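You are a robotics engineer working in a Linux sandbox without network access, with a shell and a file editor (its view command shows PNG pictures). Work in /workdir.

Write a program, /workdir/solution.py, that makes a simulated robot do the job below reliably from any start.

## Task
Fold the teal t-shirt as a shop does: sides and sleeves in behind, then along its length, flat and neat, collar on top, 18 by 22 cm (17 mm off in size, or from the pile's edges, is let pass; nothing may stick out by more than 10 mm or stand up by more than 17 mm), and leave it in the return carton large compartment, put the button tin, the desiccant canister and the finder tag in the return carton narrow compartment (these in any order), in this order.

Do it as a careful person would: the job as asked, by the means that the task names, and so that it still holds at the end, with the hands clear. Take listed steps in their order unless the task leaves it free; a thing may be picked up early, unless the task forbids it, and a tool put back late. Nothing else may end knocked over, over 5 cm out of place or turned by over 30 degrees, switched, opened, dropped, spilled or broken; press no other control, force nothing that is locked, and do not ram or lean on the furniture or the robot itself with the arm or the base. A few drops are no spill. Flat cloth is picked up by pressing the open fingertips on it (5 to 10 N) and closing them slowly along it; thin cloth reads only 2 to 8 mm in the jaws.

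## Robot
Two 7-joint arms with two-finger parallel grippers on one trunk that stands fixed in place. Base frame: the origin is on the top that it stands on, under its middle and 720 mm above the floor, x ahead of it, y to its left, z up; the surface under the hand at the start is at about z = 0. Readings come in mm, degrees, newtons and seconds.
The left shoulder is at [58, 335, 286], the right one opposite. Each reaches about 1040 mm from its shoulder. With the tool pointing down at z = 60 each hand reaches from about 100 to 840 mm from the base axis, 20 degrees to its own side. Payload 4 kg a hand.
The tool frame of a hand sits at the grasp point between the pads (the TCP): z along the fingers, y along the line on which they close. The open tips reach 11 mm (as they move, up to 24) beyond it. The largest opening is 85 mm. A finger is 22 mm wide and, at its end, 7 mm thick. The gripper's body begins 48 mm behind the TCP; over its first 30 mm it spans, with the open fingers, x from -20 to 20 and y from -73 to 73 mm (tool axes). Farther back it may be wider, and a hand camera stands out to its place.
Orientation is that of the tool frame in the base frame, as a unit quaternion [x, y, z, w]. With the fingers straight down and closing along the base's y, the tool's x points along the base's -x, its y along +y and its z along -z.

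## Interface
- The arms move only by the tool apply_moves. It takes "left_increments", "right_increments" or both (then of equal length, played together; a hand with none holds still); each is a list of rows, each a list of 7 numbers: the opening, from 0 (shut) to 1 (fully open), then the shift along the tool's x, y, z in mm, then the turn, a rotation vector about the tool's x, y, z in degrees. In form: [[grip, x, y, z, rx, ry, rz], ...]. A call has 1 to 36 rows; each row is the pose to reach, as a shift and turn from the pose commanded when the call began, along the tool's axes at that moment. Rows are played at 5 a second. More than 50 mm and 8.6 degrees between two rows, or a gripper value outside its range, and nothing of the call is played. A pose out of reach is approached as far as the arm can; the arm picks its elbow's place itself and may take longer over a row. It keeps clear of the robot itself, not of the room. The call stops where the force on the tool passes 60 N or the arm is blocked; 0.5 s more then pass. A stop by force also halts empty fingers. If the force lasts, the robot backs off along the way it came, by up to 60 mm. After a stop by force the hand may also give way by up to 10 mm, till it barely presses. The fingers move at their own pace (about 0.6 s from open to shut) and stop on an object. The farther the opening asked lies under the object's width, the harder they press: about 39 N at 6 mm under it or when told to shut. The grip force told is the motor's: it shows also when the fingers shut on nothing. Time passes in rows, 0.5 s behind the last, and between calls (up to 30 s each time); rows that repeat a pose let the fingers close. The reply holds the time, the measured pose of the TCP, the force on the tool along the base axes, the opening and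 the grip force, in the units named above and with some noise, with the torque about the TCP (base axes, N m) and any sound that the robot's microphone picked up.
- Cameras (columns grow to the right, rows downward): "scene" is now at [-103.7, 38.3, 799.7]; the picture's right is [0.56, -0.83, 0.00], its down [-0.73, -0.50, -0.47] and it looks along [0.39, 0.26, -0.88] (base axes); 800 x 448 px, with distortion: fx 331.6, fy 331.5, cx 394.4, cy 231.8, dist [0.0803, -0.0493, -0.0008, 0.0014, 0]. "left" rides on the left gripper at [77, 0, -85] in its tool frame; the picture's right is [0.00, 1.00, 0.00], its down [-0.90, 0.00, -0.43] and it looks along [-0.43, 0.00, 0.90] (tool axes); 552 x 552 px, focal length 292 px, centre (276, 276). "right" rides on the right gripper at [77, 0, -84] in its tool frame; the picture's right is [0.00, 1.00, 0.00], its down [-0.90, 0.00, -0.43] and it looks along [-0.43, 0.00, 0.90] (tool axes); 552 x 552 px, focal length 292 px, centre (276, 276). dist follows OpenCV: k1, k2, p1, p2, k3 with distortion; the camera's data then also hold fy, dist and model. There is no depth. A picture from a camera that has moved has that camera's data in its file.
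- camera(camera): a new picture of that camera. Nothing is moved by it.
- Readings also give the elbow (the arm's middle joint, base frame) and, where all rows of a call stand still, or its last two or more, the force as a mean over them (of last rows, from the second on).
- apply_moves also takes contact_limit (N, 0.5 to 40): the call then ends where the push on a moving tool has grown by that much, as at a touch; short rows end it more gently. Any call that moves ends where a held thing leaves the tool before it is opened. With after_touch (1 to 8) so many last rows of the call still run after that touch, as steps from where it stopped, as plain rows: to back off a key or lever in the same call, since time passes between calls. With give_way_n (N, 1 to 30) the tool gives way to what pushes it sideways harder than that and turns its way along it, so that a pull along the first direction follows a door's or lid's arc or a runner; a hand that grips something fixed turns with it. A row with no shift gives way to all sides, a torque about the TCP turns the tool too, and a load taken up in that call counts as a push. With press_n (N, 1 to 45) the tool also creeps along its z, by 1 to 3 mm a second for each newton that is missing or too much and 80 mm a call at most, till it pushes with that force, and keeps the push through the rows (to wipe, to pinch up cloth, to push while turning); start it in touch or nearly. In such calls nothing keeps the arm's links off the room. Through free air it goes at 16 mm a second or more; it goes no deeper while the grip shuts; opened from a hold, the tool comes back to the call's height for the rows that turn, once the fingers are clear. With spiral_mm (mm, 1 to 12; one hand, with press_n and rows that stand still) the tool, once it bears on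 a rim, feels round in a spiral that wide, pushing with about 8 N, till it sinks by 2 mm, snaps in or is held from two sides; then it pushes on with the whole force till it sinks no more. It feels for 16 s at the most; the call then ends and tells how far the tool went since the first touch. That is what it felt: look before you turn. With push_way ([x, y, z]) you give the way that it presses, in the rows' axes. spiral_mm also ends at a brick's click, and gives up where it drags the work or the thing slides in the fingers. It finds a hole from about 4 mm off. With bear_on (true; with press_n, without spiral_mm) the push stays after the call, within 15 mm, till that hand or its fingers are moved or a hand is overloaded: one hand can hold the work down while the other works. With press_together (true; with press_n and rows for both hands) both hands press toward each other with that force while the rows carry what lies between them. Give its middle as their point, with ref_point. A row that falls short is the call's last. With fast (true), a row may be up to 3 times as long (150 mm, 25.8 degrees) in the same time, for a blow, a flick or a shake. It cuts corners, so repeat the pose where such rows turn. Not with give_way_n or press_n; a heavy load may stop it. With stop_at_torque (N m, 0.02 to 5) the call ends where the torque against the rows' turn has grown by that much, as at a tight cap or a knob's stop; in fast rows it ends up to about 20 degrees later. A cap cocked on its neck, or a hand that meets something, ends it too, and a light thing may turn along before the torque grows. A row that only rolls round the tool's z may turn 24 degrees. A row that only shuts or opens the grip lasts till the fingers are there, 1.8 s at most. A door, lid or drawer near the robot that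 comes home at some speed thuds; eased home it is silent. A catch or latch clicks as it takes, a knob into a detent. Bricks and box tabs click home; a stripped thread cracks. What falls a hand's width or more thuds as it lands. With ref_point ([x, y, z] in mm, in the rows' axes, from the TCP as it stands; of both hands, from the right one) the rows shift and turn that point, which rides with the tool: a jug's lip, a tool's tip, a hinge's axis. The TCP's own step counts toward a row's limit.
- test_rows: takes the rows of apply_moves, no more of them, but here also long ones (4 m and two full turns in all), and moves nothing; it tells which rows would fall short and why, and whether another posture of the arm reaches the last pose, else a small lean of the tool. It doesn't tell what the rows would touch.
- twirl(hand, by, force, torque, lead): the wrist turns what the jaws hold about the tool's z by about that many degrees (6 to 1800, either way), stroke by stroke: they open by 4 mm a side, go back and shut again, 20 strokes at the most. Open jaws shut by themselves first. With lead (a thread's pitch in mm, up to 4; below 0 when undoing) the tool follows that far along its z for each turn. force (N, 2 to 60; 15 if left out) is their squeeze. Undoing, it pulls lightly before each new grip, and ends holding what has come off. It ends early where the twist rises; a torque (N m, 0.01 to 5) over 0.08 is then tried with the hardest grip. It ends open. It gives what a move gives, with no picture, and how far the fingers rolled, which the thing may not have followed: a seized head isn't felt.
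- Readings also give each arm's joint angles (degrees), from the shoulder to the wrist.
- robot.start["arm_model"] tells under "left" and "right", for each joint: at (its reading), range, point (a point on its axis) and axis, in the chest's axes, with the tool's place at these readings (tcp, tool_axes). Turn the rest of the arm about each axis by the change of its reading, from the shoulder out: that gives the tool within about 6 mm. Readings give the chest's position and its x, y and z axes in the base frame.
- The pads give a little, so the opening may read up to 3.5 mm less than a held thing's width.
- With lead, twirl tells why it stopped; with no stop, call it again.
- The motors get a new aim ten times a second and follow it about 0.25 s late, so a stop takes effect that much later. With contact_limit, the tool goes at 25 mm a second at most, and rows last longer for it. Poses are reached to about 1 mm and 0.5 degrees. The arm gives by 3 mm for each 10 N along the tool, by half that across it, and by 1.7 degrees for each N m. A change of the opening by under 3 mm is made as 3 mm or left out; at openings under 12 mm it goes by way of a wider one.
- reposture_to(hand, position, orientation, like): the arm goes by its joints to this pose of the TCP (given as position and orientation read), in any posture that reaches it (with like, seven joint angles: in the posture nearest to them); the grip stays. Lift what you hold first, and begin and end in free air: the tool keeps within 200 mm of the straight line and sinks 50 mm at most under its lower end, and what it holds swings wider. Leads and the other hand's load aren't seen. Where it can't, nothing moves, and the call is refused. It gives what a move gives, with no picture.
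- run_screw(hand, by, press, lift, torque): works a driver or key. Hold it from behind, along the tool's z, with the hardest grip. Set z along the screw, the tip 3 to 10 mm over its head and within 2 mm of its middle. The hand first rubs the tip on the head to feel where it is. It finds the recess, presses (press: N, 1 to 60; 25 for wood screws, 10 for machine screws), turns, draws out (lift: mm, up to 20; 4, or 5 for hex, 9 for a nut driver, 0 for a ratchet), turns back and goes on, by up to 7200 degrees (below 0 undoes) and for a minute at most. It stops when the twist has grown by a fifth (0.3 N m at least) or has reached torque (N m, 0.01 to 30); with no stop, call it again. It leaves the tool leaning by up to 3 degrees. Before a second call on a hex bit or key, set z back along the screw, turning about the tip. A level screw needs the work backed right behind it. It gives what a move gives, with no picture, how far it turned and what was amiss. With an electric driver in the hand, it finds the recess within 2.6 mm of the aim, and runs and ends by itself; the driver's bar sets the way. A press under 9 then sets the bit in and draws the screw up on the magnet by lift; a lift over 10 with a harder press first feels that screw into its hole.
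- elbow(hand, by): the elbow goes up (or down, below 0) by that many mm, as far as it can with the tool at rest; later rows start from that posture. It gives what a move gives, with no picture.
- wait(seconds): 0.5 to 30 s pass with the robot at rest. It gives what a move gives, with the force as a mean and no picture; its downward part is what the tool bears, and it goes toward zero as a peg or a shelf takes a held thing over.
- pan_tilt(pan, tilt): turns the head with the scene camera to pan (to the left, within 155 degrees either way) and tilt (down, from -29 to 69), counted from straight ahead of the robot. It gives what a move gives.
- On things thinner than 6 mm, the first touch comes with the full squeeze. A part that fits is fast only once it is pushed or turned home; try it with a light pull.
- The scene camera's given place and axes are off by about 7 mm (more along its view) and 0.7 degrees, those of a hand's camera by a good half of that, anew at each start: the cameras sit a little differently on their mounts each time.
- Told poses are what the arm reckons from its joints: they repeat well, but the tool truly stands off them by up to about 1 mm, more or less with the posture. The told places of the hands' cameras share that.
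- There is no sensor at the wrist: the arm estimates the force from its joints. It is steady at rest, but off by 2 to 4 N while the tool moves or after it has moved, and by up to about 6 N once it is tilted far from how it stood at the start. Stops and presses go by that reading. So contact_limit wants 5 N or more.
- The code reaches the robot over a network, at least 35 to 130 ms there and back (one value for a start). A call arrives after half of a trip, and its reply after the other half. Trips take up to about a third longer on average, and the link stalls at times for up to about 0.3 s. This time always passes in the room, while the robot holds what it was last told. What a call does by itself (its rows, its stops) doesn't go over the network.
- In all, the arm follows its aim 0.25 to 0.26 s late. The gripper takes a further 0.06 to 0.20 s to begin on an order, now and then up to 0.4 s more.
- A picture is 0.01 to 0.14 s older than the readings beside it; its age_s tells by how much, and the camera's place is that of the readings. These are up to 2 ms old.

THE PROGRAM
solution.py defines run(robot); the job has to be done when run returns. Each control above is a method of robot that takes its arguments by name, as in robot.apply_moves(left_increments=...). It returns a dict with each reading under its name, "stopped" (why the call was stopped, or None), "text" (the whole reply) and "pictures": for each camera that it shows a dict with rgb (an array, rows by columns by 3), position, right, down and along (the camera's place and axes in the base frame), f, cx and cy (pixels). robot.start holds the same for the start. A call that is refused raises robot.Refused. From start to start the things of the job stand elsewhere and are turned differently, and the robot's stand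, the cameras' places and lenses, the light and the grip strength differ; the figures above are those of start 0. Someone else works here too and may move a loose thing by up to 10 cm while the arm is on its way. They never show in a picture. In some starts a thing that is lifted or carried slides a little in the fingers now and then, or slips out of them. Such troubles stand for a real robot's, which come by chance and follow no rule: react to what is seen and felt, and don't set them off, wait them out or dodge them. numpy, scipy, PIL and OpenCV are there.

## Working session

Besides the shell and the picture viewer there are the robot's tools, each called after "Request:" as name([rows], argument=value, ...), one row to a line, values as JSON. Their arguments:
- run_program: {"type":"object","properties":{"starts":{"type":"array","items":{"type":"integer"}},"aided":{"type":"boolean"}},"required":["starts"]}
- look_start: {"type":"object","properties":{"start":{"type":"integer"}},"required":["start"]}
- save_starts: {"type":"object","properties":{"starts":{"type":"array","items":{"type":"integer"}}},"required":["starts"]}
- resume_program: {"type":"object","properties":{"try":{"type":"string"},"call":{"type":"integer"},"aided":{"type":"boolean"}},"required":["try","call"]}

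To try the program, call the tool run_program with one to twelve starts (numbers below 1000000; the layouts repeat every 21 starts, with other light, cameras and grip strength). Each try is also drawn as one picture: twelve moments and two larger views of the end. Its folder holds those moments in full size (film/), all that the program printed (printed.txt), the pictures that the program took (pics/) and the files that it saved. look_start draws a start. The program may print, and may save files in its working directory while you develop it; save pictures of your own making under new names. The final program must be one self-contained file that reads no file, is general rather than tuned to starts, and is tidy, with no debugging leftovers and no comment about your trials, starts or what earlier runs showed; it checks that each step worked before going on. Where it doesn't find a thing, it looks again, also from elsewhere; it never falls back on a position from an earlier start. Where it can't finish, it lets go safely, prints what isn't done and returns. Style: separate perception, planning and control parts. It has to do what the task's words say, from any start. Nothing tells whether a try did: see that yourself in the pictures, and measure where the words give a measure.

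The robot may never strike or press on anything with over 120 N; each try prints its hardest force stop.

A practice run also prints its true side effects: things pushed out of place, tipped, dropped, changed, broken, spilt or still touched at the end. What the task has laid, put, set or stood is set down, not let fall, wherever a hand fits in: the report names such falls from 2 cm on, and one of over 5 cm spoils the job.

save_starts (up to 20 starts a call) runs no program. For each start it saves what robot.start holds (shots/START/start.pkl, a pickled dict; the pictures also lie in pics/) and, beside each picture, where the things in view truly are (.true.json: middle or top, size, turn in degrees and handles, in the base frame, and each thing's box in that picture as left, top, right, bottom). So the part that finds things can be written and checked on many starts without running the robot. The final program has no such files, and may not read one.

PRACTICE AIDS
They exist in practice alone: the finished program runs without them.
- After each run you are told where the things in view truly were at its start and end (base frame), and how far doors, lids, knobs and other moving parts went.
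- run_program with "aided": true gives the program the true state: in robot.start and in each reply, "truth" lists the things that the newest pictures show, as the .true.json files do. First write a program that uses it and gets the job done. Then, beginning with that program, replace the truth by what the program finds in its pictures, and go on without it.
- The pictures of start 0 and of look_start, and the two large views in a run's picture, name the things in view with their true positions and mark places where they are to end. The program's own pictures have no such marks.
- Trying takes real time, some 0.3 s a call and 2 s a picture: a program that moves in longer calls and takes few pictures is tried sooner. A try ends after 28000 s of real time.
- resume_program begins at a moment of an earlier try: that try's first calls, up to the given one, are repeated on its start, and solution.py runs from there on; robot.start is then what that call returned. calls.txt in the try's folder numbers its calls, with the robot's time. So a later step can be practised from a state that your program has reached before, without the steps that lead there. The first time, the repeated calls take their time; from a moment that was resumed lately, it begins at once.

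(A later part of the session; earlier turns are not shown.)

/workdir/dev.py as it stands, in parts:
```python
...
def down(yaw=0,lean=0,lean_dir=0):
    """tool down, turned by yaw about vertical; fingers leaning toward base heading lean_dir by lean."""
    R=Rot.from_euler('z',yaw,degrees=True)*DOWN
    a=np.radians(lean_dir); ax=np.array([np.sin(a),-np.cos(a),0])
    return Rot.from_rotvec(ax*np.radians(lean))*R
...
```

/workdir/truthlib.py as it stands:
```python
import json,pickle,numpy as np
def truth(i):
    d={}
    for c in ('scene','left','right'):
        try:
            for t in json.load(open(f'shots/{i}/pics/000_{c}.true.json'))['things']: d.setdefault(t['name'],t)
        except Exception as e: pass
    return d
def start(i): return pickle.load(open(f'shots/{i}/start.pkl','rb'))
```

View /workdir/view/a.png

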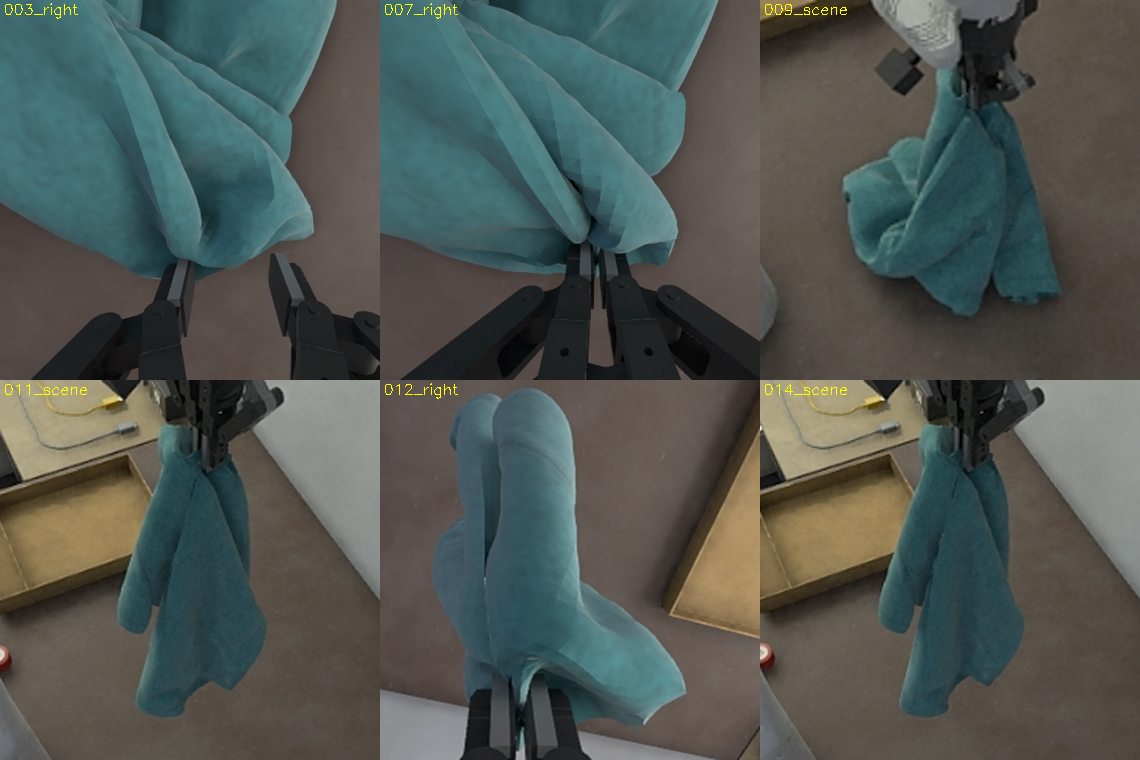

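```bash
cd /workdir; cat > kin.py <<'E'
import numpy as np
from scipy.spatial.transform import Rotation as Rot
def rodr(a,t):
    K=np.array([[0,-a[2],a[1]],[a[2],0,-a[0]],[-a[1],a[0],0]]); return np.eye(3)+np.sin(t)*K+(1-np.cos(t))*K@K
class Arm:
    def __init__(s,start,h):
        m=start['arm_model'][h]; c=np.array(start['chest position'])
        s.at=np.array(m['at']); s.rng=np.array(m['range']); s.pt=np.array(m['point'])+c
        s.ax=np.array(m['axis']); s.ax/=np.linalg.norm(s.ax,axis=1)[:,None]; s.tcp=np.array(m['tcp'])+c; s.R=np.array(m['tool_axes']).T
    def fk(s,q):
        R=np.eye(3); t=np.zeros(3); P=[];A=[]
        for i in range(7):
            P.append(R@s.pt[i]+t); A.append(R@s.ax[i])
            Ri=rodr(s.ax[i],np.radians(q[i]-s.at[i])); t=R@(s.pt[i]-Ri@s.pt[i])+t; R=R@Ri
        return R@s.tcp+t,R@s.R,np.array(P),np.array(A)
    def ik(s,p,R,q0=None,it=80):
        q=np.array(s.at if q0 is None else q0,float); R=R.as_matrix()
        for _ in range(it):
            pp,RR,P,A=s.fk(q)
            e=np.r_[p-pp,300*Rot.from_matrix(R@RR.T).as_rotvec()]
            if np.linalg.norm(e)<.5: break
            J=np.vstack([np.cross(A,pp-P).T,300*A.T]); e=e*min(1,60/np.linalg.norm(e))
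            W=np.ones(7)
            for _ in range(3):
                dq=np.degrees(W*(J.T@np.linalg.solve((J*W)@J.T+100*np.eye(6),e)))
                bad=((q+dq<s.rng[:,0])|(q+dq>s.rng[:,1]))&(W>0.01)
                if not bad.any(): break
                W[bad]=0.001
            q=np.clip(q+dq,*s.rng.T)
        pp,RR,P,A=s.fk(q)
        return q,np.linalg.norm(np.r_[p-pp,300*Rot.from_matrix(R@RR.T).as_rotvec()]),P
E
python3 -c "
from truthlib import *; from kin import *; from dev import *
st=start(0)
for h in ('left','right'):
  a=Arm(st,h)
  for z in (25,450):
    print(h,z,'  least lean (deg; + = fingers away from shoulder) u=0..800')
    for v in range(150,-451,-75):
        row=''
        for u in range(0,801,50):
            p=uv(u,v,z); d=p-a.pt[1]; hd=np.degrees(np.arctan2(d[1],d[0])); c='  .'
            for lean in (0,10,-10,20,-20,30,-30,45,-45,60):
                q0=a.at.copy(); q0[0]=-hd if h=='left' else hd; q0[2]=0;q0[4]=0;q0[6]=0
                q,e,P=a.ik(p,down(hd+180,lean,hd),q0,40)
                if e<2: c='%3d'%lean;break
            row+=c+' '
        print('%5d'%v,row)
print(np.round(a.fk(np.array([49.24, 23.83, 0.78, 76.94, -0.33, 79.19, 0]))[1],2))
"
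```

```text
left 25   least lean (deg; + = fingers away from shoulder) u=0..800
  150   0 -10 -10 -20 -30 -45 -45 -30 -20 -10 -10   0   0   0   0   0   0 
   75   0   0 -10 -20 -20 -30 -30 -20 -20 -10   0   0   0   0   0   0   0 
    0   0   0   0 -10 -10 -10 -10 -10 -10   0   0   0   0   0   0   0   0 
  -75   0   0   0   0   0   0   0   0   0   0   0   0   0   0   0   0   0 
 -150   0   0   0   0   0   0   0   0   0   0   0   0   0   0   0   0   0 
 -225   0   0   0   0   0   0   0   0   0   0   0   0   0   0   0   0   0 
 -300   0   0   0   0   0   0   0   0   0   0   0   0   0   0   0   0   0 
 -375   0   0   0   0   0   0   0   0   0   0   0   0   0   0   0  10  10 
 -450   0   0   0   0   0   0   0   0   0   0   0   0   0  10  10  20  20 
left 450   least lean (deg; + = fingers away from shoulder) u=0..800
  150   0   0   0   0   0   0   0   0   0   0   0   0   0   0   0   0   0 
   75   0   0   0   0   0   0   0   0   0   0   0   0   0   0   0   0   0 
    0   0   0   0   0   0   0   0   0   0   0   0   0   0   0   0   0  10 
  -75   0   0   0   0   0   0   0   0   0   0   0   0   0   0   0   0  10 
 -150   0   0   0   0   0   0   0   0   0   0   0   0   0   0  10  10  20 
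 -225   0   0   0   0   0   0   0   0   0   0   0   0   0  10  10  20  20 
 -300  10   0   0   0   0   0   0   0   0   0   0  10  10  10  20  20  30 
 -375  20  10  10  10  10  10  10  10  10  10  10  20  20  20  30  30  45 
 -450  30  20  20  20  20  20  20  20  20  20  20  30  30  30  45  45  45 
right 25   least lean (deg; + = fingers away from shoulder) u=0..800
  150   0   0   0   0   0   0   0   0   0  10  20  30  45  45  60   .   . 
   75   0   0   0   0   0   0   0   0   0   0  10  20  30  45  60   .   . 
    0   0   0   0   0   0   0   0   0   0   0  10  20  20  30  45  60   . 
  -75   0   0   0   0   0   0   0   0   0   0   0  10  20  30  45  60   . 
 -150   0   0   0   0   0   0   0   0   0   0   0  10  20  30  45  45   . 
 -225 -10   0   0   0   0   0   0   0   0   0   0  10  20  20  45  45  60 
 -300 -10   0   0   0   0   0   0   0   0   0   0  10  20  20  30  45  60 
 -375 -10   0   0   0   0   0   0   0   0   0   0  10  20  30  45  45  60 
 -450   0   0   0   0   0   0   0   0   0   0   0  10  20  30  45  60   . 
right 450   least lean (deg; + = fingers away from shoulder) u=0..800
  150   0   0   0  10  10  10  20  30  30  45  45  60  60   .   .   .   . 
   75   0   0   0   0   0  10  10  20  30  30  45  45  60  60   .   .   . 
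    0   0   0   0   0   0   0  10  10  20  30  30  45  45  60  60   .   . 
  -75   0   0   0   0   0   0   0  10  20  20  30  45  45  60  60   .   . 
 -150   0   0   0   0   0   0   0  10  10  20  30  30  45  60  60   .   . 
 -225   0   0   0   0   0   0   0   0  10  20  30  30  45  45  60   .   . 
 -300   0   0   0   0   0   0   0   0  10  20  30  30  45  45  60   .   . 
 -375   0   0   0   0   0   0   0  10  10  20  30  30  45  45  60   .   . 
 -450   0   0   0   0   0   0   0  10  10  20  30  45  45  60  60   .   . 
[[ 0.66  0.75  0.  ]
 [ 0.75 -0.66  0.  ]
 [ 0.   -0.   -1.  ]]
```

```bash
cd /workdir; cat > dev.py <<'E'
import numpy as np, time, pickle, cv2
from scipy.spatial.transform import Rotation as Rot
S=np.sqrt(.5)
RT=Rot.from_euler('z',45,degrees=True)
def uv(u,v,z=0): return np.array([(u-v)*S,(u+v)*S,z])
def touv(p): return RT.inv().apply(np.array(p,float))
DOWN=Rot.from_quat([1,0,0,0])
def unit(a): a=np.radians(a); return np.array([np.cos(a),np.sin(a)])
def heading(d): return float(np.degrees(np.arctan2(d[1],d[0])))
def P(u,v,z,cam,lean=0,toward=0):
    """pose vector in the table frame: position, heading of the camera side, lean vector"""
    return np.r_[u,v,z,cam,lean*unit(toward)]
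def rot(p):
    return Rot.from_rotvec(np.radians([p[5],-p[4],0]))*Rot.from_euler('z',p[3],degrees=True)*DOWN
SH={'left':np.array([278.,196.]),'right':np.array([-190.,-281.])}
def unrot(R,near):
    z=R.apply([0,0,1]); a=np.degrees(np.arccos(np.clip(-z[2],-1,1))); l=z[:2]/max(np.linalg.norm(z[:2]),1e-9)*a
    x=(Rot.from_rotvec(np.radians([l[1],-l[0],0])).inv()*R).apply([1,0,0])
    return np.r_[near+(heading(x)-near+180)%360-180,l]
def tip(g): return float(np.interp(g,[0,.25,.5,.75,1],[24,23.3,21.3,17.3,11]))
class Bot:
    def __init__(s,robot):
        s.r=robot; s.last=robot.start; s.t0=time.time()
        s.grip={h:(1.0 if s.last[h+'_width']>80 else (0.0 if s.last[h+'_width']<12 else s.last[h+'_width']/85)) for h in('left','right')}
        s.cmd={}; s.n=0; s.truth=None
        for h in SH: s.sync(h)
        s.settruth(s.last)
    def settruth(s,r):
        for t in r.get('truth',[]):
            if 'shirt' in t['name']:
                s.truth=dict(c=touv(t['centre']),k=touv(t['own_corners']),neck=touv(t['neck']),box=touv(t['corners']),top=t['top_z'],open=t['lies_open'])
    def meas(s,h,near=None):
        p=touv(s.last[h+'_position'])
        if near is None:
            q=s.last[h+'_joint angles']; near=heading(p[:2]-SH[h])+(-q[6] if h=='left' else q[6])
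        return np.r_[p,unrot(RT.inv()*Rot.from_quat(s.last[h+'_orientation']),near)]
    def sync(s,h): s.cmd[h]=s.meas(h,s.cmd[h][3] if h in s.cmd else None)
    def note(s,r,tag=''):
        s.last=r; s.n+=1
        f=lambda h:f"{h[0].upper()} {np.round(s.meas(h,s.cmd[h][3])).astype(int).tolist()} w{r[h+'_width']} F{np.round(r[h+'_ft_force']).astype(int).tolist()}"
        print(f"[{s.n} {time.time()-s.t0:4.0f} t={r['time']}] {tag} {f('left')} | {f('right')} {(r['stopped'] or '')[:90]}",flush=True)
        return r
    def path(s,tag='',step=40,astep=8,hold=0,**kw):
        """left=[pose or (pose,grip)], right=[...]: equal numbers of waypoints"""
        hands=[h for h in SH if h in kw]; W={h:kw.pop(h) for h in hands}
        cur={h:np.r_[s.cmd[h],s.grip[h]] for h in hands}; seq={h:[] for h in hands}
        for k in range(len(W[hands[0]])):
            n=1; nx={}
            for h in hands:
                w=W[h][k]; p,g=w if isinstance(w,tuple) else (w,None)
                nx[h]=np.r_[cur[h][:6] if p is None else p,cur[h][6] if g is None else g]; d=nx[h]-cur[h]
                n=max(n,int(np.ceil(np.linalg.norm(d[:3])/step-1e-6)),int(np.ceil(np.linalg.norm(d[3:6])/astep-1e-6)))
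            for h in hands:
                seq[h]+=[cur[h]+(nx[h]-cur[h])*i/n for i in range(1,n+1)]; cur[h]=nx[h]
        for h in hands: seq[h]+= [seq[h][-1]]*hold
        return s.play(seq,tag,**kw)
    def play(s,seq,tag='',**kw):
        hands=list(seq); N=len(seq[hands[0]])
        for a in range(0,N,36):
            args={}
            for h in hands:
                p0=s.cmd[h][:3]; Ri=rot(s.cmd[h]).inv()
                args[h+'_increments']=[[float(np.clip(p[6],0,1)),*map(float,Ri.apply(p[:3]-p0)),*map(float,(Ri*rot(p)).as_rotvec(degrees=True))] for p in seq[h][a:a+36]]
                e=seq[h][a:a+36][-1]; s.cmd[h]=e[:6].copy(); s.grip[h]=e[6]
            r=s.note(s.r.apply_moves(**args,**kw),tag)
            for h in hands:
                m=s.meas(h,s.cmd[h][3]); d=m-s.cmd[h]
                if r['stopped'] or 'press_n' in kw or np.linalg.norm(d[:3])>6 or np.linalg.norm(d[3:])>3:
                    if not r['stopped'] and 'press_n' not in kw: print('   SHORT',h,np.round(d), [l for l in r['text'].split('\n') if ':' not in l[:28]][:2])
                    s.cmd[h]=m
            if r['stopped']: break
        return r
    def go(s,h,p=None,g=None,**kw): return s.path(**{h:[(p,g)]},**kw)
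    def at(s,h,**k):
        p=s.cmd[h].copy()
        for a,x in k.items(): p['uvzc'.index(a[-1])]=x+(p['uvzc'.index(a[-1])] if a[0]=='d' else 0)
        return p
    def cam(s,c):
        r=s.r.camera(camera=c); s.n+=1; s.settruth(r)
        if s.truth: t=s.truth; print(f'   [{s.n}] {c} corners',np.round(t['k']).astype(int).tolist(),'neck',np.round(t['neck']).astype(int).tolist(),'top',t['top'],'open',t['open'])
        return r['pictures'][c]
    def head(s,pan,tilt): s.note(s.r.pan_tilt(pan=pan,tilt=tilt),'head')
    def pinch(s,g=0.45,above=60,dz=0,**T):
        """T: hand -> pose whose position is the place of the finger tips on the table"""
        def tcp(p,gg,z):
            q=p.copy(); q[2]=z; q[:3]-=rot(p).apply([0,0,tip(gg)]); q[2]+=11*np.sin(np.radians(np.hypot(*p[4:6]))); return q
        s.path(tag='pinch',step=25,**{h:[(tcp(p,g,above),g),(tcp(p,g,p[2]+8),g),(tcp(p,g,p[2]-1+dz),g),(None,None)] for h,p in T.items()})
        return s.path(tag='close',**{h:[(tcp(p,x,p[2]-1+dz),x) for x in (g*.75,g*.5,g*.25,0,0)] for h,p in T.items()})
E
cat > solution.py <<'E'
import sys; sys.path.insert(0,'/workdir')
from dev import *
def run(robot):
    b=Bot(robot); t=b.truth; print(b.cmd)
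    b.head(15,62)
    s=(t['k'][3]+t['box'][2])/2; d=t['c']-s; d=d[:2]/np.linalg.norm(d[:2]); s=s[:2]+d*12
    b.path(right=[(P(*s,140,0),0.45)],left=[P(520,60,330,0)])
    b.pinch(right=P(*s,2,0))
    b.cam('right')
    b.path(right=[P(200,-130,200,10),P(330,-200,680,10,70,10)],step=35,tag='lift',hold=3)
    b.cam('scene')
    b.go('left',P(480,60,330,-120,60,-120)); b.cam('left')
    b.path(right=[P(330,-200,600,10,60,10),P(180,-280,330,10,25,10)],step=25,tag='lay')
    b.cam('scene'); b.cam('left')
E
```

```text
(no output)
```

Request:
run_program(starts=[1,14,19], aided=true)

```text
start 1: the program ran to its end; ended at 29 s after 12 calls; force stops 0; side effects: shirt is still touched; picture: runs/005_start1/film.png
truly, at the start (base frame, mm): return carton large compartment top [518.0, 451.0, 4.0], turned -135.0 degrees; teal t-shirt middle [219.0, 156.0, 26.0], its own corners (two of the hem, then the upper outer ends) [[216.0, 138.0, 1.0], [267.0, 181.0, 1.0], [300.0, 207.0, 5.0], [156.0, 80.0, 1.0]], the middle of its top edge [333.0, 174.0, 1.0], 24% lying open; button tin middle [225.0, 462.0, 10.0], turned -16.0 degrees; return carton narrow compartment top [402.0, 566.0, 4.0], turned -135.0 degrees; desiccant canister middle [258.0, 539.0, 17.0], turned 75.0 degrees; finder tag middle [378.0, 688.0, 11.0], turned -171.0 degrees
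truly, at the end (base frame, mm): return carton large compartment top [518.0, 451.0, 4.0], turned -135.0 degrees; teal t-shirt middle [338.0, -17.0, 129.0], its own corners (two of the hem, then the upper outer ends) [[338.0, -79.0, 55.0], [285.0, 56.0, 2.0], [371.0, 36.0, 1.0], [339.0, -65.0, 292.0]], the middle of its top edge [382.0, -68.0, 127.0], 14% lying open; button tin middle [225.0, 462.0, 10.0], turned -16.0 degrees; return carton narrow compartment top [402.0, 566.0, 4.0], turned -135.0 degrees; desiccant canister middle [258.0, 539.0, 17.0], turned 75.0 degrees; finder tag middle [378.0, 688.0, 11.0], turned -171.0 degrees; return carton middle [496.0, 472.0, 18.0], turned -135.0 degrees
{'left': array([ 5.87747157e+02,  3.48886486e+02,  3.12200000e+02,  1.35114592e+02,
       -8.09473320e-02, -8.11093888e-02]), 'right': array([ 3.04975155e+02, -2.19132391e+02,  3.38600000e+02,  1.35114592e+02,
        8.09473320e-02,  8.11093888e-02])}
[1    2 t=1.4] head L [588, 349, 312, 135, 0, 0] w85.2 F[0, 0, 0] | R [305, -219, 339, 135, 0, 0] w85.2 F[0, 0, 0] 
[2    8 t=5.5]  L [520, 59, 330, 0, 0, 0] w85.2 F[1, 0, -1] | R [161, -61, 140, 0, 0, 0] w38.0 F[0, 1, 0] 
[3   21 t=7.5] pinch L [520, 60, 330, 0, 0, 0] w85.2 F[1, 0, -1] | R [162, -60, 26, 0, 0, 1] w39.2 F[-1, 2, 9] 
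[4  111 t=14.9] close L [520, 60, 330, 0, 0, 0] w85.2 F[1, 1, -1] | R [162, -60, 28, 0, 0, 0] w8.8 F[0, 2, 6] 
   [5] right corners [[250, -55, 1], [317, -61, 1], [359, -66, 6], [162, -67, 0]] neck [355, -113, 1] top 70.0 open 0.23
[6  164 t=20.3] lift L [520, 60, 330, 0, 0, 0] w85.2 F[1, 0, -1] | R [330, -200, 680, 10, 69, 12] w5.2 F[0, 0, -4] 
   [7] scene corners [[326, -218, 429], [368, -117, 284], [409, -181, 300], [367, -202, 661]] neck [371, -252, 510] top 700.0 open 0.11
[8  198 t=24.3]  L [480, 60, 330, -120, -30, -52] w85.2 F[1, 1, 1] | R [330, -200, 680, 10, 69, 12] w5.2 F[0, 0, -4] 
   [9] left corners [[329, -217, 428], [375, -117, 284], [415, -182, 300], [367, -202, 661]] neck [373, -252, 510] top 700.0 open 0.11
[10  230 t=28.4] lay L [480, 60, 330, -120, -30, -52] w85.2 F[1, 1, 1] | R [180, -280, 330, 10, 25, 4] w5.2 F[1, 1, 1] 
   [11] scene corners [[182, -295, 56], [241, -162, 2], [288, -237, 1], [194, -286, 292]] neck [218, -313, 127] top 331.0 open 0.14
   [12] left corners [[183, -295, 55], [241, -162, 2], [288, -237, 1], [194, -286, 292]] neck [221, -317, 127] top 331.0 open 0.14

start 14: the program ran to its end; ended at 28 s after 12 calls; force stops 0; side effects: shirt is still touched; picture: runs/005_start14/film.png
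truly, at the start (base frame, mm): return carton large compartment top [518.0, 451.0, 4.0], turned -135.0 degrees; teal t-shirt middle [223.0, 164.0, 26.0], its own corners (two of the hem, then the upper outer ends) [[228.0, 146.0, 1.0], [255.0, 207.0, 1.0], [273.0, 246.0, 5.0], [200.0, 68.0, 1.0]], the middle of its top edge [317.0, 230.0, 1.0], 24% lying open; button tin middle [208.0, 350.0, 10.0], turned -98.0 degrees; return carton narrow compartment top [402.0, 567.0, 4.0], turned -135.0 degrees; desiccant canister middle [350.0, 625.0, 17.0], turned -64.0 degrees; finder tag middle [401.0, 692.0, 11.0], turned -77.0 degrees
truly, at the end (base frame, mm): return carton large compartment top [518.0, 451.0, 4.0], turned -135.0 degrees; teal t-shirt middle [342.0, -52.0, 220.0], its own corners (two of the hem, then the upper outer ends) [[339.0, -111.0, 157.0], [327.0, -54.0, 101.0], [331.0, -25.0, 96.0], [324.0, -106.0, 204.0]], the middle of its top edge [393.0, 8.0, 149.0], 14% lying open; button tin middle [208.0, 350.0, 10.0], turned -98.0 degrees; return carton narrow compartment top [402.0, 567.0, 4.0], turned -135.0 degrees; desiccant canister middle [350.0, 625.0, 17.0], turned -64.0 degrees; finder tag middle [401.0, 692.0, 11.0], turned -77.0 degrees; return carton middle [496.0, 473.0, 18.0], turned -135.0 degrees
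{'left': array([699.47002795, 406.16213511, 240.9       , 135.        ,
         0.        ,   0.        ]), 'right': array([ 280.86281349, -251.02290732,  240.        ,  135.11459152,
          0.        ,    0.        ])}
[1    1 t=1.2] head L [700, 406, 241, 135, 0, 0] w85.2 F[0, 0, 0] | R [281, -251, 240, 135, 0, 0] w85.2 F[0, 0, 0] 
[2    6 t=5.1]  L [519, 59, 330, 0, 0, 0] w85.2 F[-2, 3, 0] | R [210, -31, 140, 0, 0, 0] w38.1 F[1, 0, 0] 
[3   23 t=7.1] pinch L [520, 60, 330, 0, 0, 0] w85.2 F[-2, 3, -1] | R [212, -29, 31, 0, 1, 1] w39.3 F[1, -2, 17] 
   SHORT right [1. 2. 9. 0. 1. 1.] ["right joints allow a turn about the tool's z of: [90.0, -260.0]"]
[4  116 t=14.1] close L [520, 60, 330, 0, 0, 0] w85.2 F[-2, 3, -1] | R [213, -28, 32, 0, 0, 1] w6.3 F[0, 2, 28] 
   SHORT right [3. 3. 7. 0. 0. 1.] ["right joints allow a turn about the tool's z of: [90.0, -260.0]"]
   [5] right corners [[267, -62, 1], [329, -35, 1], [367, -19, 6], [188, -93, 1]] neck [388, -63, 2] top 68.0 open 0.23
[6  173 t=19.5] lift L [520, 60, 330, 0, 0, 0] w85.2 F[-2, 3, -1] | R [335, -195, 666, 10, 68, 11] w4.5 F[4, 1, -6] 
   SHORT right [  5.   5. -14.   0.  -1.  -1.] ["right joints allow a turn about the tool's z of: [180.0, -220.0]"]
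   [7] scene corners [[354, -233, 514], [387, -181, 465], [404, -161, 474], [346, -214, 555]] neck [459, -172, 529] top 695.0 open 0.13
[8  212 t=23.5]  L [480, 60, 330, -120, -30, -52] w85.2 F[0, 2, -1] | R [335, -195, 666, 10, 68, 11] w4.5 F[4, 0, -6] 
   [9] left corners [[356, -234, 514], [385, -180, 465], [402, -160, 473], [347, -214, 555]] neck [457, -170, 528] top 695.0 open 0.13
[10  245 t=27.4] lay L [480, 60, 330, -120, -30, -52] w85.2 F[-1, 3, -1] | R [179, -281, 330, 10, 25, 4] w4.5 F[3, 2, -5] 
   [11] scene corners [[158, -319, 158], [190, -270, 102], [210, -252, 96], [152, -303, 205]] neck [279, -272, 147] top 336.0 open 0.14
   [12] left corners [[161, -319, 158], [192, -269, 101], [215, -252, 96], [153, -303, 204]] neck [282, -272, 148] top 336.0 open 0.14

start 19: the program ran to its end; ended at 28 s after 12 calls; force stops 0; side effects: shirt is still touched; picture: runs/005_start19/film.png
truly, at the start (base frame, mm): return carton large compartment top [518.0, 451.0, 4.0], turned -135.0 degrees; teal t-shirt middle [229.0, 179.0, 26.0], its own corners (two of the hem, then the upper outer ends) [[229.0, 160.0, 1.0], [271.0, 213.0, 1.0], [297.0, 246.0, 5.0], [182.0, 91.0, 1.0]], the middle of its top edge [336.0, 220.0, 1.0], 24% lying open; button tin middle [268.0, 465.0, 10.0], turned -124.0 degrees; return carton narrow compartment top [402.0, 567.0, 4.0], turned -135.0 degrees; desiccant canister middle [307.0, 591.0, 17.0], turned -10.0 degrees; finder tag middle [436.0, 698.0, 11.0], turned 130.0 degrees; return carton middle [496.0, 473.0, 18.0], turned -135.0 degrees
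truly, at the end (base frame, mm): return carton large compartment top [518.0, 451.0, 4.0], turned -135.0 degrees; teal t-shirt middle [343.0, -28.0, 128.0], its own corners (two of the hem, then the upper outer ends) [[331.0, -98.0, 52.0], [304.0, 64.0, 2.0], [370.0, 48.0, 4.0], [340.0, -72.0, 297.0]], the middle of its top edge [376.0, -87.0, 135.0], 15% lying open; button tin middle [268.0, 465.0, 10.0], turned -124.0 degrees; return carton narrow compartment top [402.0, 567.0, 4.0], turned -135.0 degrees; desiccant canister middle [307.0, 591.0, 17.0], turned -10.0 degrees; finder tag middle [436.0, 698.0, 11.0], turned 130.0 degrees; return carton middle [496.0, 473.0, 18.0], turned -135.0 degrees
{'left': array([737.79521549, 147.07821049, 307.6       , 135.        ,
         0.        ,   0.        ]), 'right': array([ 291.04515114, -238.1535639 ,  252.6       ,  135.11459152,
          0.        ,    0.        ])}
[1    1 t=1.4] head L [738, 147, 308, 135, 0, 0] w85.2 F[0, 0, 0] | R [291, -238, 252, 135, 0, 0] w85.2 F[0, 0, 0] 
[2    6 t=5.3]  L [519, 60, 330, 0, 0, 0] w85.2 F[1, 1, 2] | R [190, -73, 139, 0, 0, 0] w38.4 F[3, 0, -1] 
[3   18 t=7.3] pinch L [519, 60, 330, 0, 0, 0] w85.2 F[1, 1, 2] | R [190, -72, 26, 0, 0, 1] w39.3 F[0, 1, 8] 
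[4  110 t=14.5] close L [519, 60, 330, 0, 0, 0] w85.2 F[1, 1, 2] | R [191, -71, 28, 0, 0, 1] w7.2 F[-2, 0, 6] 
   [5] right corners [[275, -49, 1], [342, -41, 1], [383, -37, 6], [192, -81, 1]] neck [392, -83, 1] top 71.0 open 0.24
[6  166 t=20.0] lift L [519, 60, 330, 0, 0, 0] w85.2 F[1, 1, 2] | R [330, -201, 680, 10, 69, 12] w4.5 F[-2, -8, -1] 
   [7] scene corners [[317, -235, 426], [378, -126, 280], [417, -175, 303], [360, -209, 662]] neck [366, -250, 515] top 701.0 open 0.12
[8  205 t=24.1]  L [480, 59, 330, -120, -30, -52] w85.2 F[1, 0, 0] | R [330, -201, 680, 10, 69, 12] w4.5 F[-1, -8, -2] 
   [9] left corners [[318, -233, 426], [386, -126, 280], [423, -177, 303], [360, -209, 662]] neck [366, -250, 515] top 702.0 open 0.12
[10  239 t=28.1] lay L [480, 59, 330, -120, -30, -52] w85.2 F[1, 0, 0] | R [179, -280, 330, 10, 25, 4] w4.5 F[0, -2, -2] 
   [11] scene corners [[165, -305, 52], [260, -170, 2], [296, -228, 4], [190, -291, 297]] neck [202, -320, 134] top 334.0 open 0.15
   [12] left corners [[164, -304, 52], [260, -170, 2], [296, -228, 4], [190, -291, 297]] neck [204, -325, 135] top 335.0 open 0.15
```

```bash
cd /workdir; ls -ld --time-style=full-iso runs/*; cat $(ls -d runs/*_start14)/printed.txt; python3 show.py 006 full c=3 s=450
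```

```text
drwxr-xr-x 4 agent agent 4096 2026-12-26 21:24:15.604334860 +0000 runs/003_start1
drwxr-xr-x 4 agent agent 4096 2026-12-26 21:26:53.916340646 +0000 runs/004_start1
drwxr-xr-x 4 agent agent 4096 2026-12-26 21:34:27.492357224 +0000 runs/005_start1
drwxr-xr-x 4 agent agent 4096 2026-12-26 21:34:41.380357731 +0000 runs/005_start14
drwxr-xr-x 4 agent agent 4096 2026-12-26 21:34:31.868357384 +0000 runs/005_start19
{'left': array([699.47002795, 406.16213511, 240.9       , 135.        ,
         0.        ,   0.        ]), 'right': array([ 280.86281349, -251.02290732,  240.        ,  135.11459152,
          0.        ,    0.        ])}
[1    1 t=1.2] head L [700, 406, 241, 135, 0, 0] w85.2 F[0, 0, 0] | R [281, -251, 240, 135, 0, 0] w85.2 F[0, 0, 0] 
[2    6 t=5.1]  L [519, 59, 330, 0, 0, 0] w85.2 F[-2, 3, 0] | R [210, -31, 140, 0, 0, 0] w38.1 F[1, 0, 0] 
[3   23 t=7.1] pinch L [520, 60, 330, 0, 0, 0] w85.2 F[-2, 3, -1] | R [212, -29, 31, 0, 1, 1] w39.3 F[1, -2, 17] 
   SHORT right [1. 2. 9. 0. 1. 1.] ["right joints allow a turn about the tool's z of: [90.0, -260.0]"]
[4  116 t=14.1] close L [520, 60, 330, 0, 0, 0] w85.2 F[-2, 3, -1] | R [213, -28, 32, 0, 0, 1] w6.3 F[0, 2, 28] 
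   SHORT right [3. 3. 7. 0. 0. 1.] ["right joints allow a turn about the tool's z of: [90.0, -260.0]"]
   [5] right corners [[267, -62, 1], [329, -35, 1], [367, -19, 6], [188, -93, 1]] neck [388, -63, 2] top 68.0 open 0.23
[6  173 t=19.5] lift L [520, 60, 330, 0, 0, 0] w85.2 F[-2, 3, -1] | R [335, -195, 666, 10, 68, 11] w4.5 F[4, 1, -6] 
   SHORT right [  5.   5. -14.   0.  -1.  -1.] ["right joints allow a turn about the tool's z of: [180.0, -220.0]"]
   [7] scene corners [[354, -233, 514], [387, -181, 465], [404, -161, 474], [346, -214, 555]] neck [459, -172, 529] top 695.0 open 0.13
[8  212 t=23.5]  L [480, 60, 330, -120, -30, -52] w85.2 F[0, 2, -1] | R [335, -195, 666, 10, 68, 11] w4.5 F[4, 0, -6] 
   [9] left corners [[356, -234, 514], [385, -180, 465], [402, -160, 473], [347, -214, 555]] neck [457, -170, 528] top 695.0 open 0.13
[10  245 t=27.4] lay L [480, 60, 330, -120, -30, -52] w85.2 F[-1, 3, -1] | R [179, -281, 330, 10, 25, 4] w4.5 F[3, 2, -5] 
   [11] scene corners [[158, -319, 158], [190, -270, 102], [210, -252, 96], [152, -303, 205]] neck [279, -272, 147] top 336.0 open 0.14
   [12] left corners [[161, -319, 158], [192, -269, 101], [215, -252, 96], [153, -303, 204]] neck [282, -272, 148] top 336.0 open 0.14Traceback (most recent call last):
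  File "/workdir/show.py", line 3, in <module>
    run=sorted(glob.glob(f'/workdir/runs/{sys.argv[1]}*'))[-1] if sys.argv[1]!='last' else sorted(glob.glob('/workdir/runs/*'))[-1]
        ~~~~~~~~~~~~~~~~~~~~~~~~~~~~~~~~~~~~~~~~~~~~~~~~~~^^^^
IndexError: list index out of range
```

View /workdir/view/a.png

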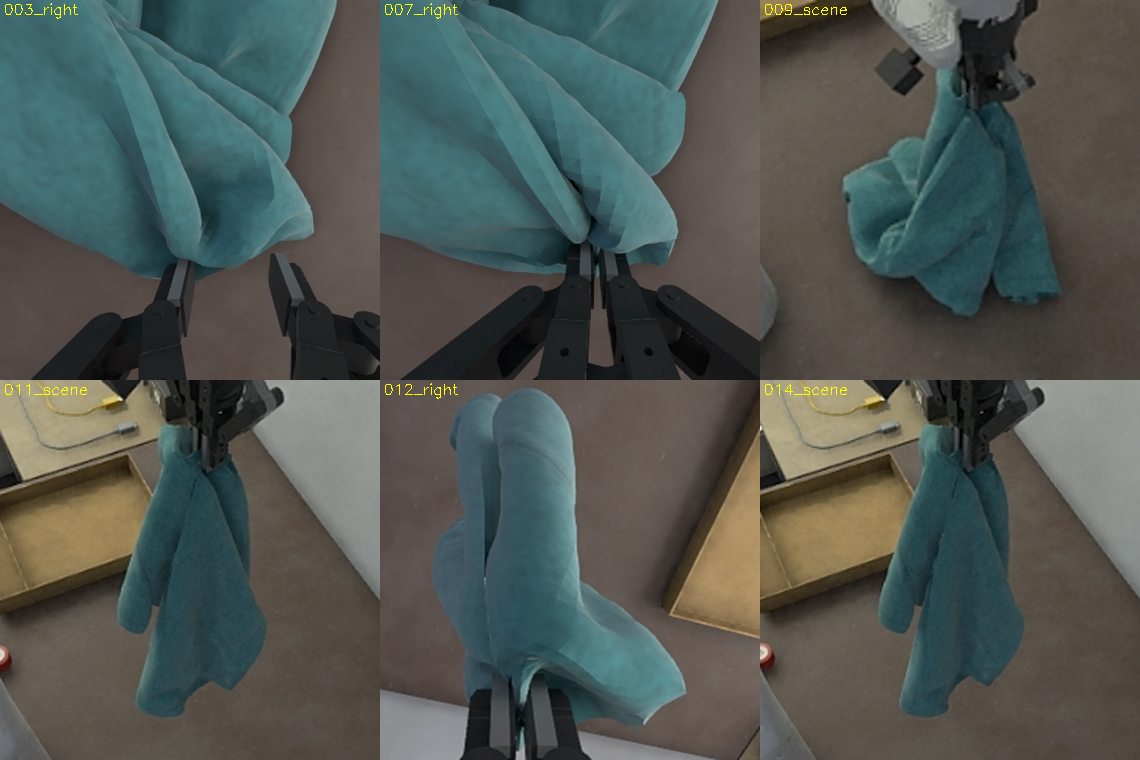

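```bash
cd /workdir; sed -i "s#glob.glob(f'/workdir/runs/{sys.argv\[1\]}\*')#glob.glob(f'/workdir/runs/*{sys.argv[1]}')#" show.py; python3 show.py 005_start1 c=3 s=420
```

```text
/workdir/runs/005_start1 5
```

View /workdir/view/a.png

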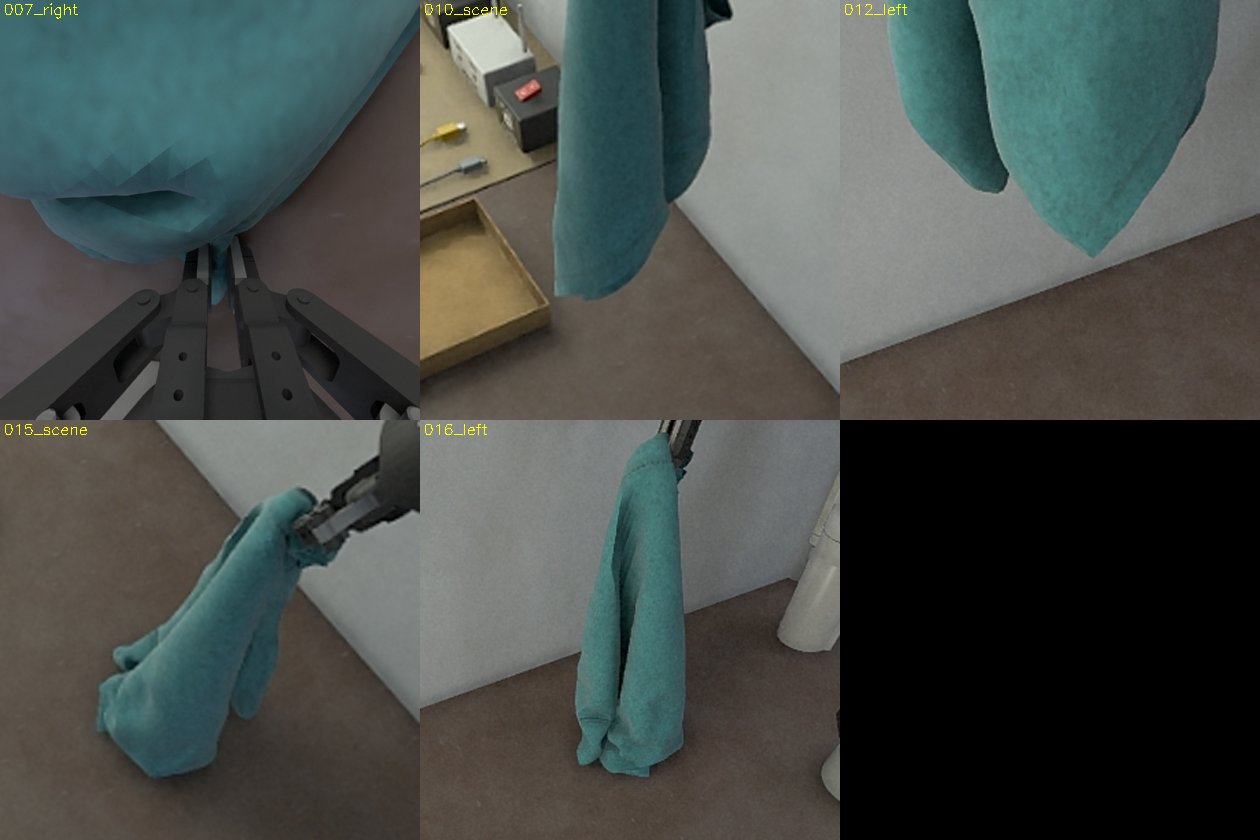

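```bash
cd /workdir; cat runs/005_start1/calls.txt; python3 - <<'E'
import re
s=open('dev.py').read()
s=s.replace("class Bot:","def log(*a):\n    with open('log.txt','a') as f: print(*a,file=f)\nclass Bot:")
s=s.replace("print(f\"[{s.n}","log(f\"[{s.n}").replace(",flush=True)",")").replace("print('   SHORT'","log('   SHORT'").replace("print(f'   [{s.n}]","log(f'   [{s.n}]")
open('dev.py','w').write(s)
E
cat > solution.py <<'E'
import sys; sys.path.insert(0,'/workdir')
from dev import *
def run(robot):
    b=Bot(robot); t=b.truth; b.grip['right']=0
    k=t['k'][2]+[0,0,14]; d=np.r_[unit(-135),0]
    b.path(left=[P(*(k-d*100),-135,80,-135),P(*(k-d*5),-135,80,-135)],step=35)
    b.cam('left')
    b.go('left',g=0); b.cam('left')
    b.path(left=[P(460,-150,450,-135,50,-135)],right=[P(200,-200,480,10,45,10)],step=30); b.cam('scene')
    b.path(left=[P(470,-200,450,-135,45,-135)],right=[P(130,-200,450,10,40,10)],step=20); b.cam('scene')
E
```

```text
1 1.4 s pan_tilt
2 5.5 s apply_moves
3 7.5 s apply_moves
4 14.9 s apply_moves
5 14.9 s camera
6 20.3 s apply_moves
7 20.4 s camera
8 24.3 s apply_moves
9 24.4 s camera
10 28.4 s apply_moves
11 28.4 s camera
12 28.5 s camera
```

Request:
resume_program(try="005_start1", call=12, aided=true)

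```text
start 1: the program ran to its end; ended at 39 s after 8 calls; force stops 1, the hardest at 67 N; side effects: shirt is still touched; picture: runs/006_start1/film.png
truly, at the start (base frame, mm): return carton large compartment top [518.0, 451.0, 4.0], turned -135.0 degrees; teal t-shirt middle [219.0, 156.0, 26.0], its own corners (two of the hem, then the upper outer ends) [[216.0, 138.0, 1.0], [267.0, 181.0, 1.0], [300.0, 207.0, 5.0], [156.0, 80.0, 1.0]], the middle of its top edge [333.0, 174.0, 1.0], 24% lying open; button tin middle [225.0, 462.0, 10.0], turned -16.0 degrees; return carton narrow compartment top [402.0, 566.0, 4.0], turned -135.0 degrees; desiccant canister middle [258.0, 539.0, 17.0], turned 75.0 degrees; finder tag middle [378.0, 688.0, 11.0], turned -171.0 degrees
truly, at the end (base frame, mm): return carton large compartment top [518.0, 451.0, 4.0], turned -135.0 degrees; teal t-shirt middle [249.0, 6.0, 237.0], its own corners (two of the hem, then the upper outer ends) [[245.0, -55.0, 175.0], [191.0, 57.0, 29.0], [263.0, 43.0, 48.0], [255.0, -16.0, 407.0]], the middle of its top edge [293.0, -37.0, 247.0], 12% lying open; button tin middle [225.0, 462.0, 10.0], turned -16.0 degrees; return carton narrow compartment top [402.0, 566.0, 4.0], turned -135.0 degrees; desiccant canister middle [258.0, 539.0, 17.0], turned 75.0 degrees; finder tag middle [378.0, 688.0, 11.0], turned -171.0 degrees
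```

```bash
cd /workdir; cat $(ls -d runs/* | tail -1)/log.txt; python3 show.py last -4 c=4 s=380
```

```text
[1   22 t=31.7]  L [356, -165, 30, -134, -52, -53] w85.2 F[0, 0, 2] | R [180, -280, 330, 10, 25, 4] w5.2 F[1, 1, -1] stopped in row 14 (left hand): the force on the tool passed its limit at 67 N (the reading
   [2] left corners [[179, -295, 55], [241, -162, 2], [288, -237, 1], [194, -286, 291]] neck [218, -317, 126] top 331.0 open 0.14
[3   34 t=33.4]  L [357, -164, 30, -134, -53, -54] w0.0 F[2, 0, 4] | R [180, -280, 330, 10, 25, 4] w5.2 F[1, 1, -1] 
   [4] left corners [[179, -295, 55], [241, -162, 2], [288, -237, 1], [194, -286, 291]] neck [218, -317, 126] top 331.0 open 0.14
[5   64 t=37.0]  L [467, -142, 448, -135, -36, -36] w0.0 F[0, 1, 0] | R [200, -201, 480, 10, 44, 8] w5.2 F[0, 0, -3] 
   SHORT left [ 7.  8. -2.  0. -0. -1.] ["left joints allow a turn about the tool's z of: [170.0, -280.0]", "right joints allow a turn about the tool's z of: [230.0, -240.0]"]
   [6] scene corners [[194, -229, 218], [241, -110, 72], [278, -172, 91], [226, -204, 447]] neck [239, -247, 290] top 488.0 open 0.12
[7   84 t=39.4]  L [470, -193, 449, -135, -33, -32] w0.0 F[1, 0, 0] | R [146, -187, 441, 10, 38, 6] w5.2 F[1, -2, -2] stopped in row 4 (right hand): the arm was blocked (upper arm on something outside); the c
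   [8] scene corners [[133, -214, 176], [175, -97, 29], [215, -157, 47], [169, -192, 407]] neck [181, -233, 247] top 446.0 open 0.12
/workdir/runs/006_start1 4
```

View /workdir/view/a.png

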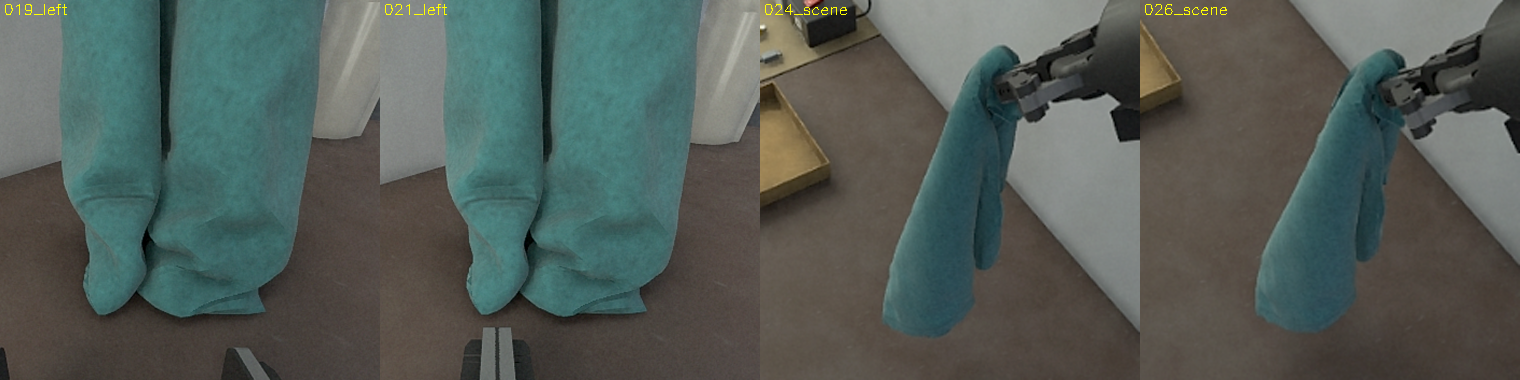

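```bash
cd /workdir; python3 - <<'E'
s=open('dev.py').read()
s=s.replace("""w{r[h+'_width']} F""","""E{np.round(touv(r[h+'_elbow'])).astype(int).tolist()} w{r[h+'_width']} F""")
s=s.replace(""", [l for l in r['text'].split('\\n') if ':' not in l[:28]][:2])""",""", r[h+'_joint angles'], [l for l in r['text'].split('\\n') if ':' not in l[:28] and 'allow a turn' not in l][:2])""")
s=s.replace(".astype(int).tolist()}",".astype(int).tolist()}".replace("}","}"))
s=s.replace("with open('log.txt','a') as f: print(*a,file=f)","with open('log.txt','a') as f: print(' '.join(map(str,a)).replace(', ',','),file=f)")
open('dev.py','w').write(s)
E
cat > solution.py <<'E'
import sys; sys.path.insert(0,'/workdir')
from dev import *
def run(robot):
    b=Bot(robot); t=b.truth; b.grip['right']=0
    k=t['k'][2]+[0,0,14]; d=np.r_[unit(-135),0]
    b.path(left=[P(*(k-d*100),-135,80,-135),P(*(k-d*5),-135,80,-135)],step=35)
    b.cam('left')
    b.go('left',g=0); b.cam('left')
    b.path(left=[P(470,-170,450,-135,50,-135)],right=[P(220,-200,480,10,35,10)],step=30); b.cam('scene')
    b.path(left=[P(500,-200,450,-135,45,-135)],right=[P(160,-200,450,10,15,10)],step=20); b.cam('scene')
E
```

```text
(no output)
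```

Request:
resume_program(try="005_start1", call=9, aided=true)

```text
start 1: the program ran to its end; ended at 36 s after 8 calls; force stops 0; side effects: shirt is still touched; picture: runs/007_start1/film.png
truly, at the start (base frame, mm): return carton large compartment top [518.0, 451.0, 4.0], turned -135.0 degrees; teal t-shirt middle [219.0, 156.0, 26.0], its own corners (two of the hem, then the upper outer ends) [[216.0, 138.0, 1.0], [267.0, 181.0, 1.0], [300.0, 207.0, 5.0], [156.0, 80.0, 1.0]], the middle of its top edge [333.0, 174.0, 1.0], 24% lying open; button tin middle [225.0, 462.0, 10.0], turned -16.0 degrees; return carton narrow compartment top [402.0, 566.0, 4.0], turned -135.0 degrees; desiccant canister middle [258.0, 539.0, 17.0], turned 75.0 degrees; finder tag middle [378.0, 688.0, 11.0], turned -171.0 degrees
truly, at the end (base frame, mm): return carton large compartment top [518.0, 451.0, 4.0], turned -135.0 degrees; teal t-shirt middle [370.0, 76.0, 321.0], its own corners (two of the hem, then the upper outer ends) [[238.0, -33.0, 167.0], [470.0, 135.0, 107.0], [495.0, 205.0, 430.0], [264.0, -27.0, 409.0]], the middle of its top edge [417.0, 63.0, 317.0], 17% lying open; button tin middle [225.0, 462.0, 10.0], turned -16.0 degrees; return carton narrow compartment top [402.0, 566.0, 4.0], turned -135.0 degrees; desiccant canister middle [258.0, 539.0, 17.0], turned 75.0 degrees; finder tag middle [378.0, 688.0, 11.0], turned -171.0 degrees
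```

```bash
cd /workdir; cat $(ls -d runs/* | tail -1)/log.txt; python3 show.py last -4 c=4 s=380
```

```text
[1   14 t=26.6]  L [418,-178,312,-135,-57,-56] E[494,114,637] w85.2 F[1,-1,0] | R [330,-200,680,10,69,12] E[-246,-337,699] w5.2 F[0,0,-3] 
   [2] left corners [[325,-223,430],[352,-143,283],[409,-186,299],[367,-202,661]] neck [373,-255,511] top 700.0 open 0.11
[3   60 t=32.2]  L [418,-178,313,-135,-57,-56] E[494,114,638] w2.4 F[1,-1,0] | R [330,-200,680,10,69,12] E[-246,-337,699] w5.2 F[0,0,-3] 
   [4] left corners [[336,-220,428],[374,-125,281],[407,-188,301],[367,-202,661]] neck [370,-251,510] top 700.0 open 0.11
[5   82 t=34.4]  L [470,-170,449,-135,-36,-35] E[368,148,694] w2.4 F[1,0,0] | R [220,-199,480,10,35,6] E[-247,-341,698] w5.2 F[1,0,0] 
   [6] scene corners [[177,-154,216],[409,-216,113],[465,-176,431],[241,-204,444]] neck [350,-237,313] top 484.0 open 0.17
[7   99 t=35.9]  L [499,-201,448,-135,-32,-32] E[392,126,685] w2.4 F[1,-1,-1] | R [160,-200,450,10,15,3] E[-215,-309,705] w5.2 F[1,2,-1] 
   [8] scene corners [[146,-189,167],[428,-237,107],[495,-205,430],[168,-206,409]] neck [339,-250,317] top 465.0 open 0.18
/workdir/runs/007_start1 4
```

View /workdir/view/a.png

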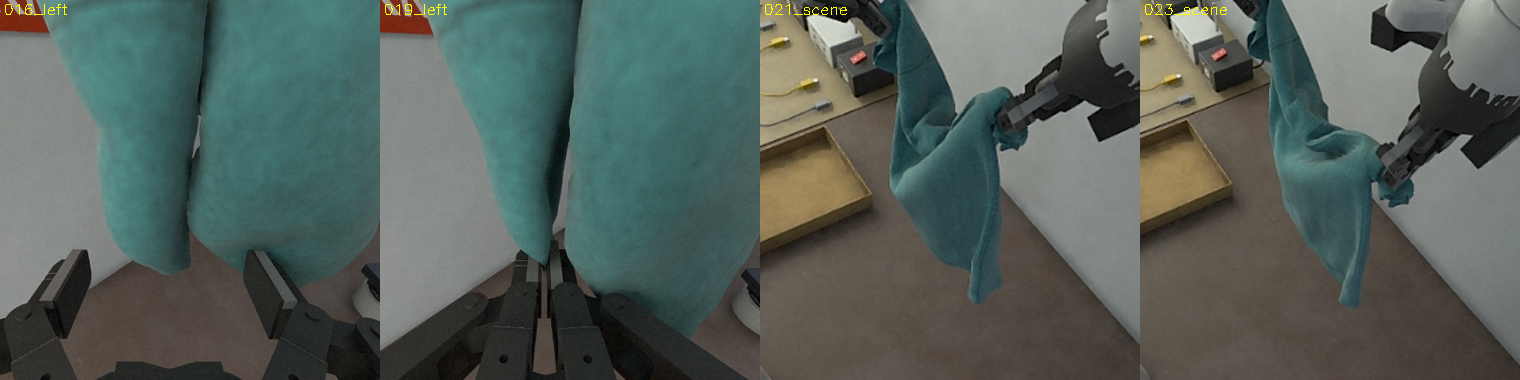

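```bash
cd /workdir; cat > solution.py <<'E'
import sys; sys.path.insert(0,'/workdir')
from dev import *
def run(robot):
    b=Bot(robot); t=b.truth; b.grip['right']=0; b.grip['left']=0
    b.path(left=[P(520,-40,380,-135,30,-135),P(520,-90,300,-135,30,-135),P(520,-260,130,-135,20,-135),P(520,-360,40,-135,15,-135)],
           right=[P(150,-40,380,10,15,10),P(150,-90,300,10,15,10),P(150,-260,130,10,5,10),P(150,-360,40,10,0,10)],step=35); b.cam('scene')
    b.path(left=[(b.at('left',dz=3),.6),P(520,-300,150,-135,15,-135),P(420,-160,400,-90,25,-90)],right=[(b.at('right',dz=3),.6),P(150,-340,150,10),P(50,-330,250,10)])
    b.cam('scene'); b.cam('left')
E
```

```text
(no output)
```

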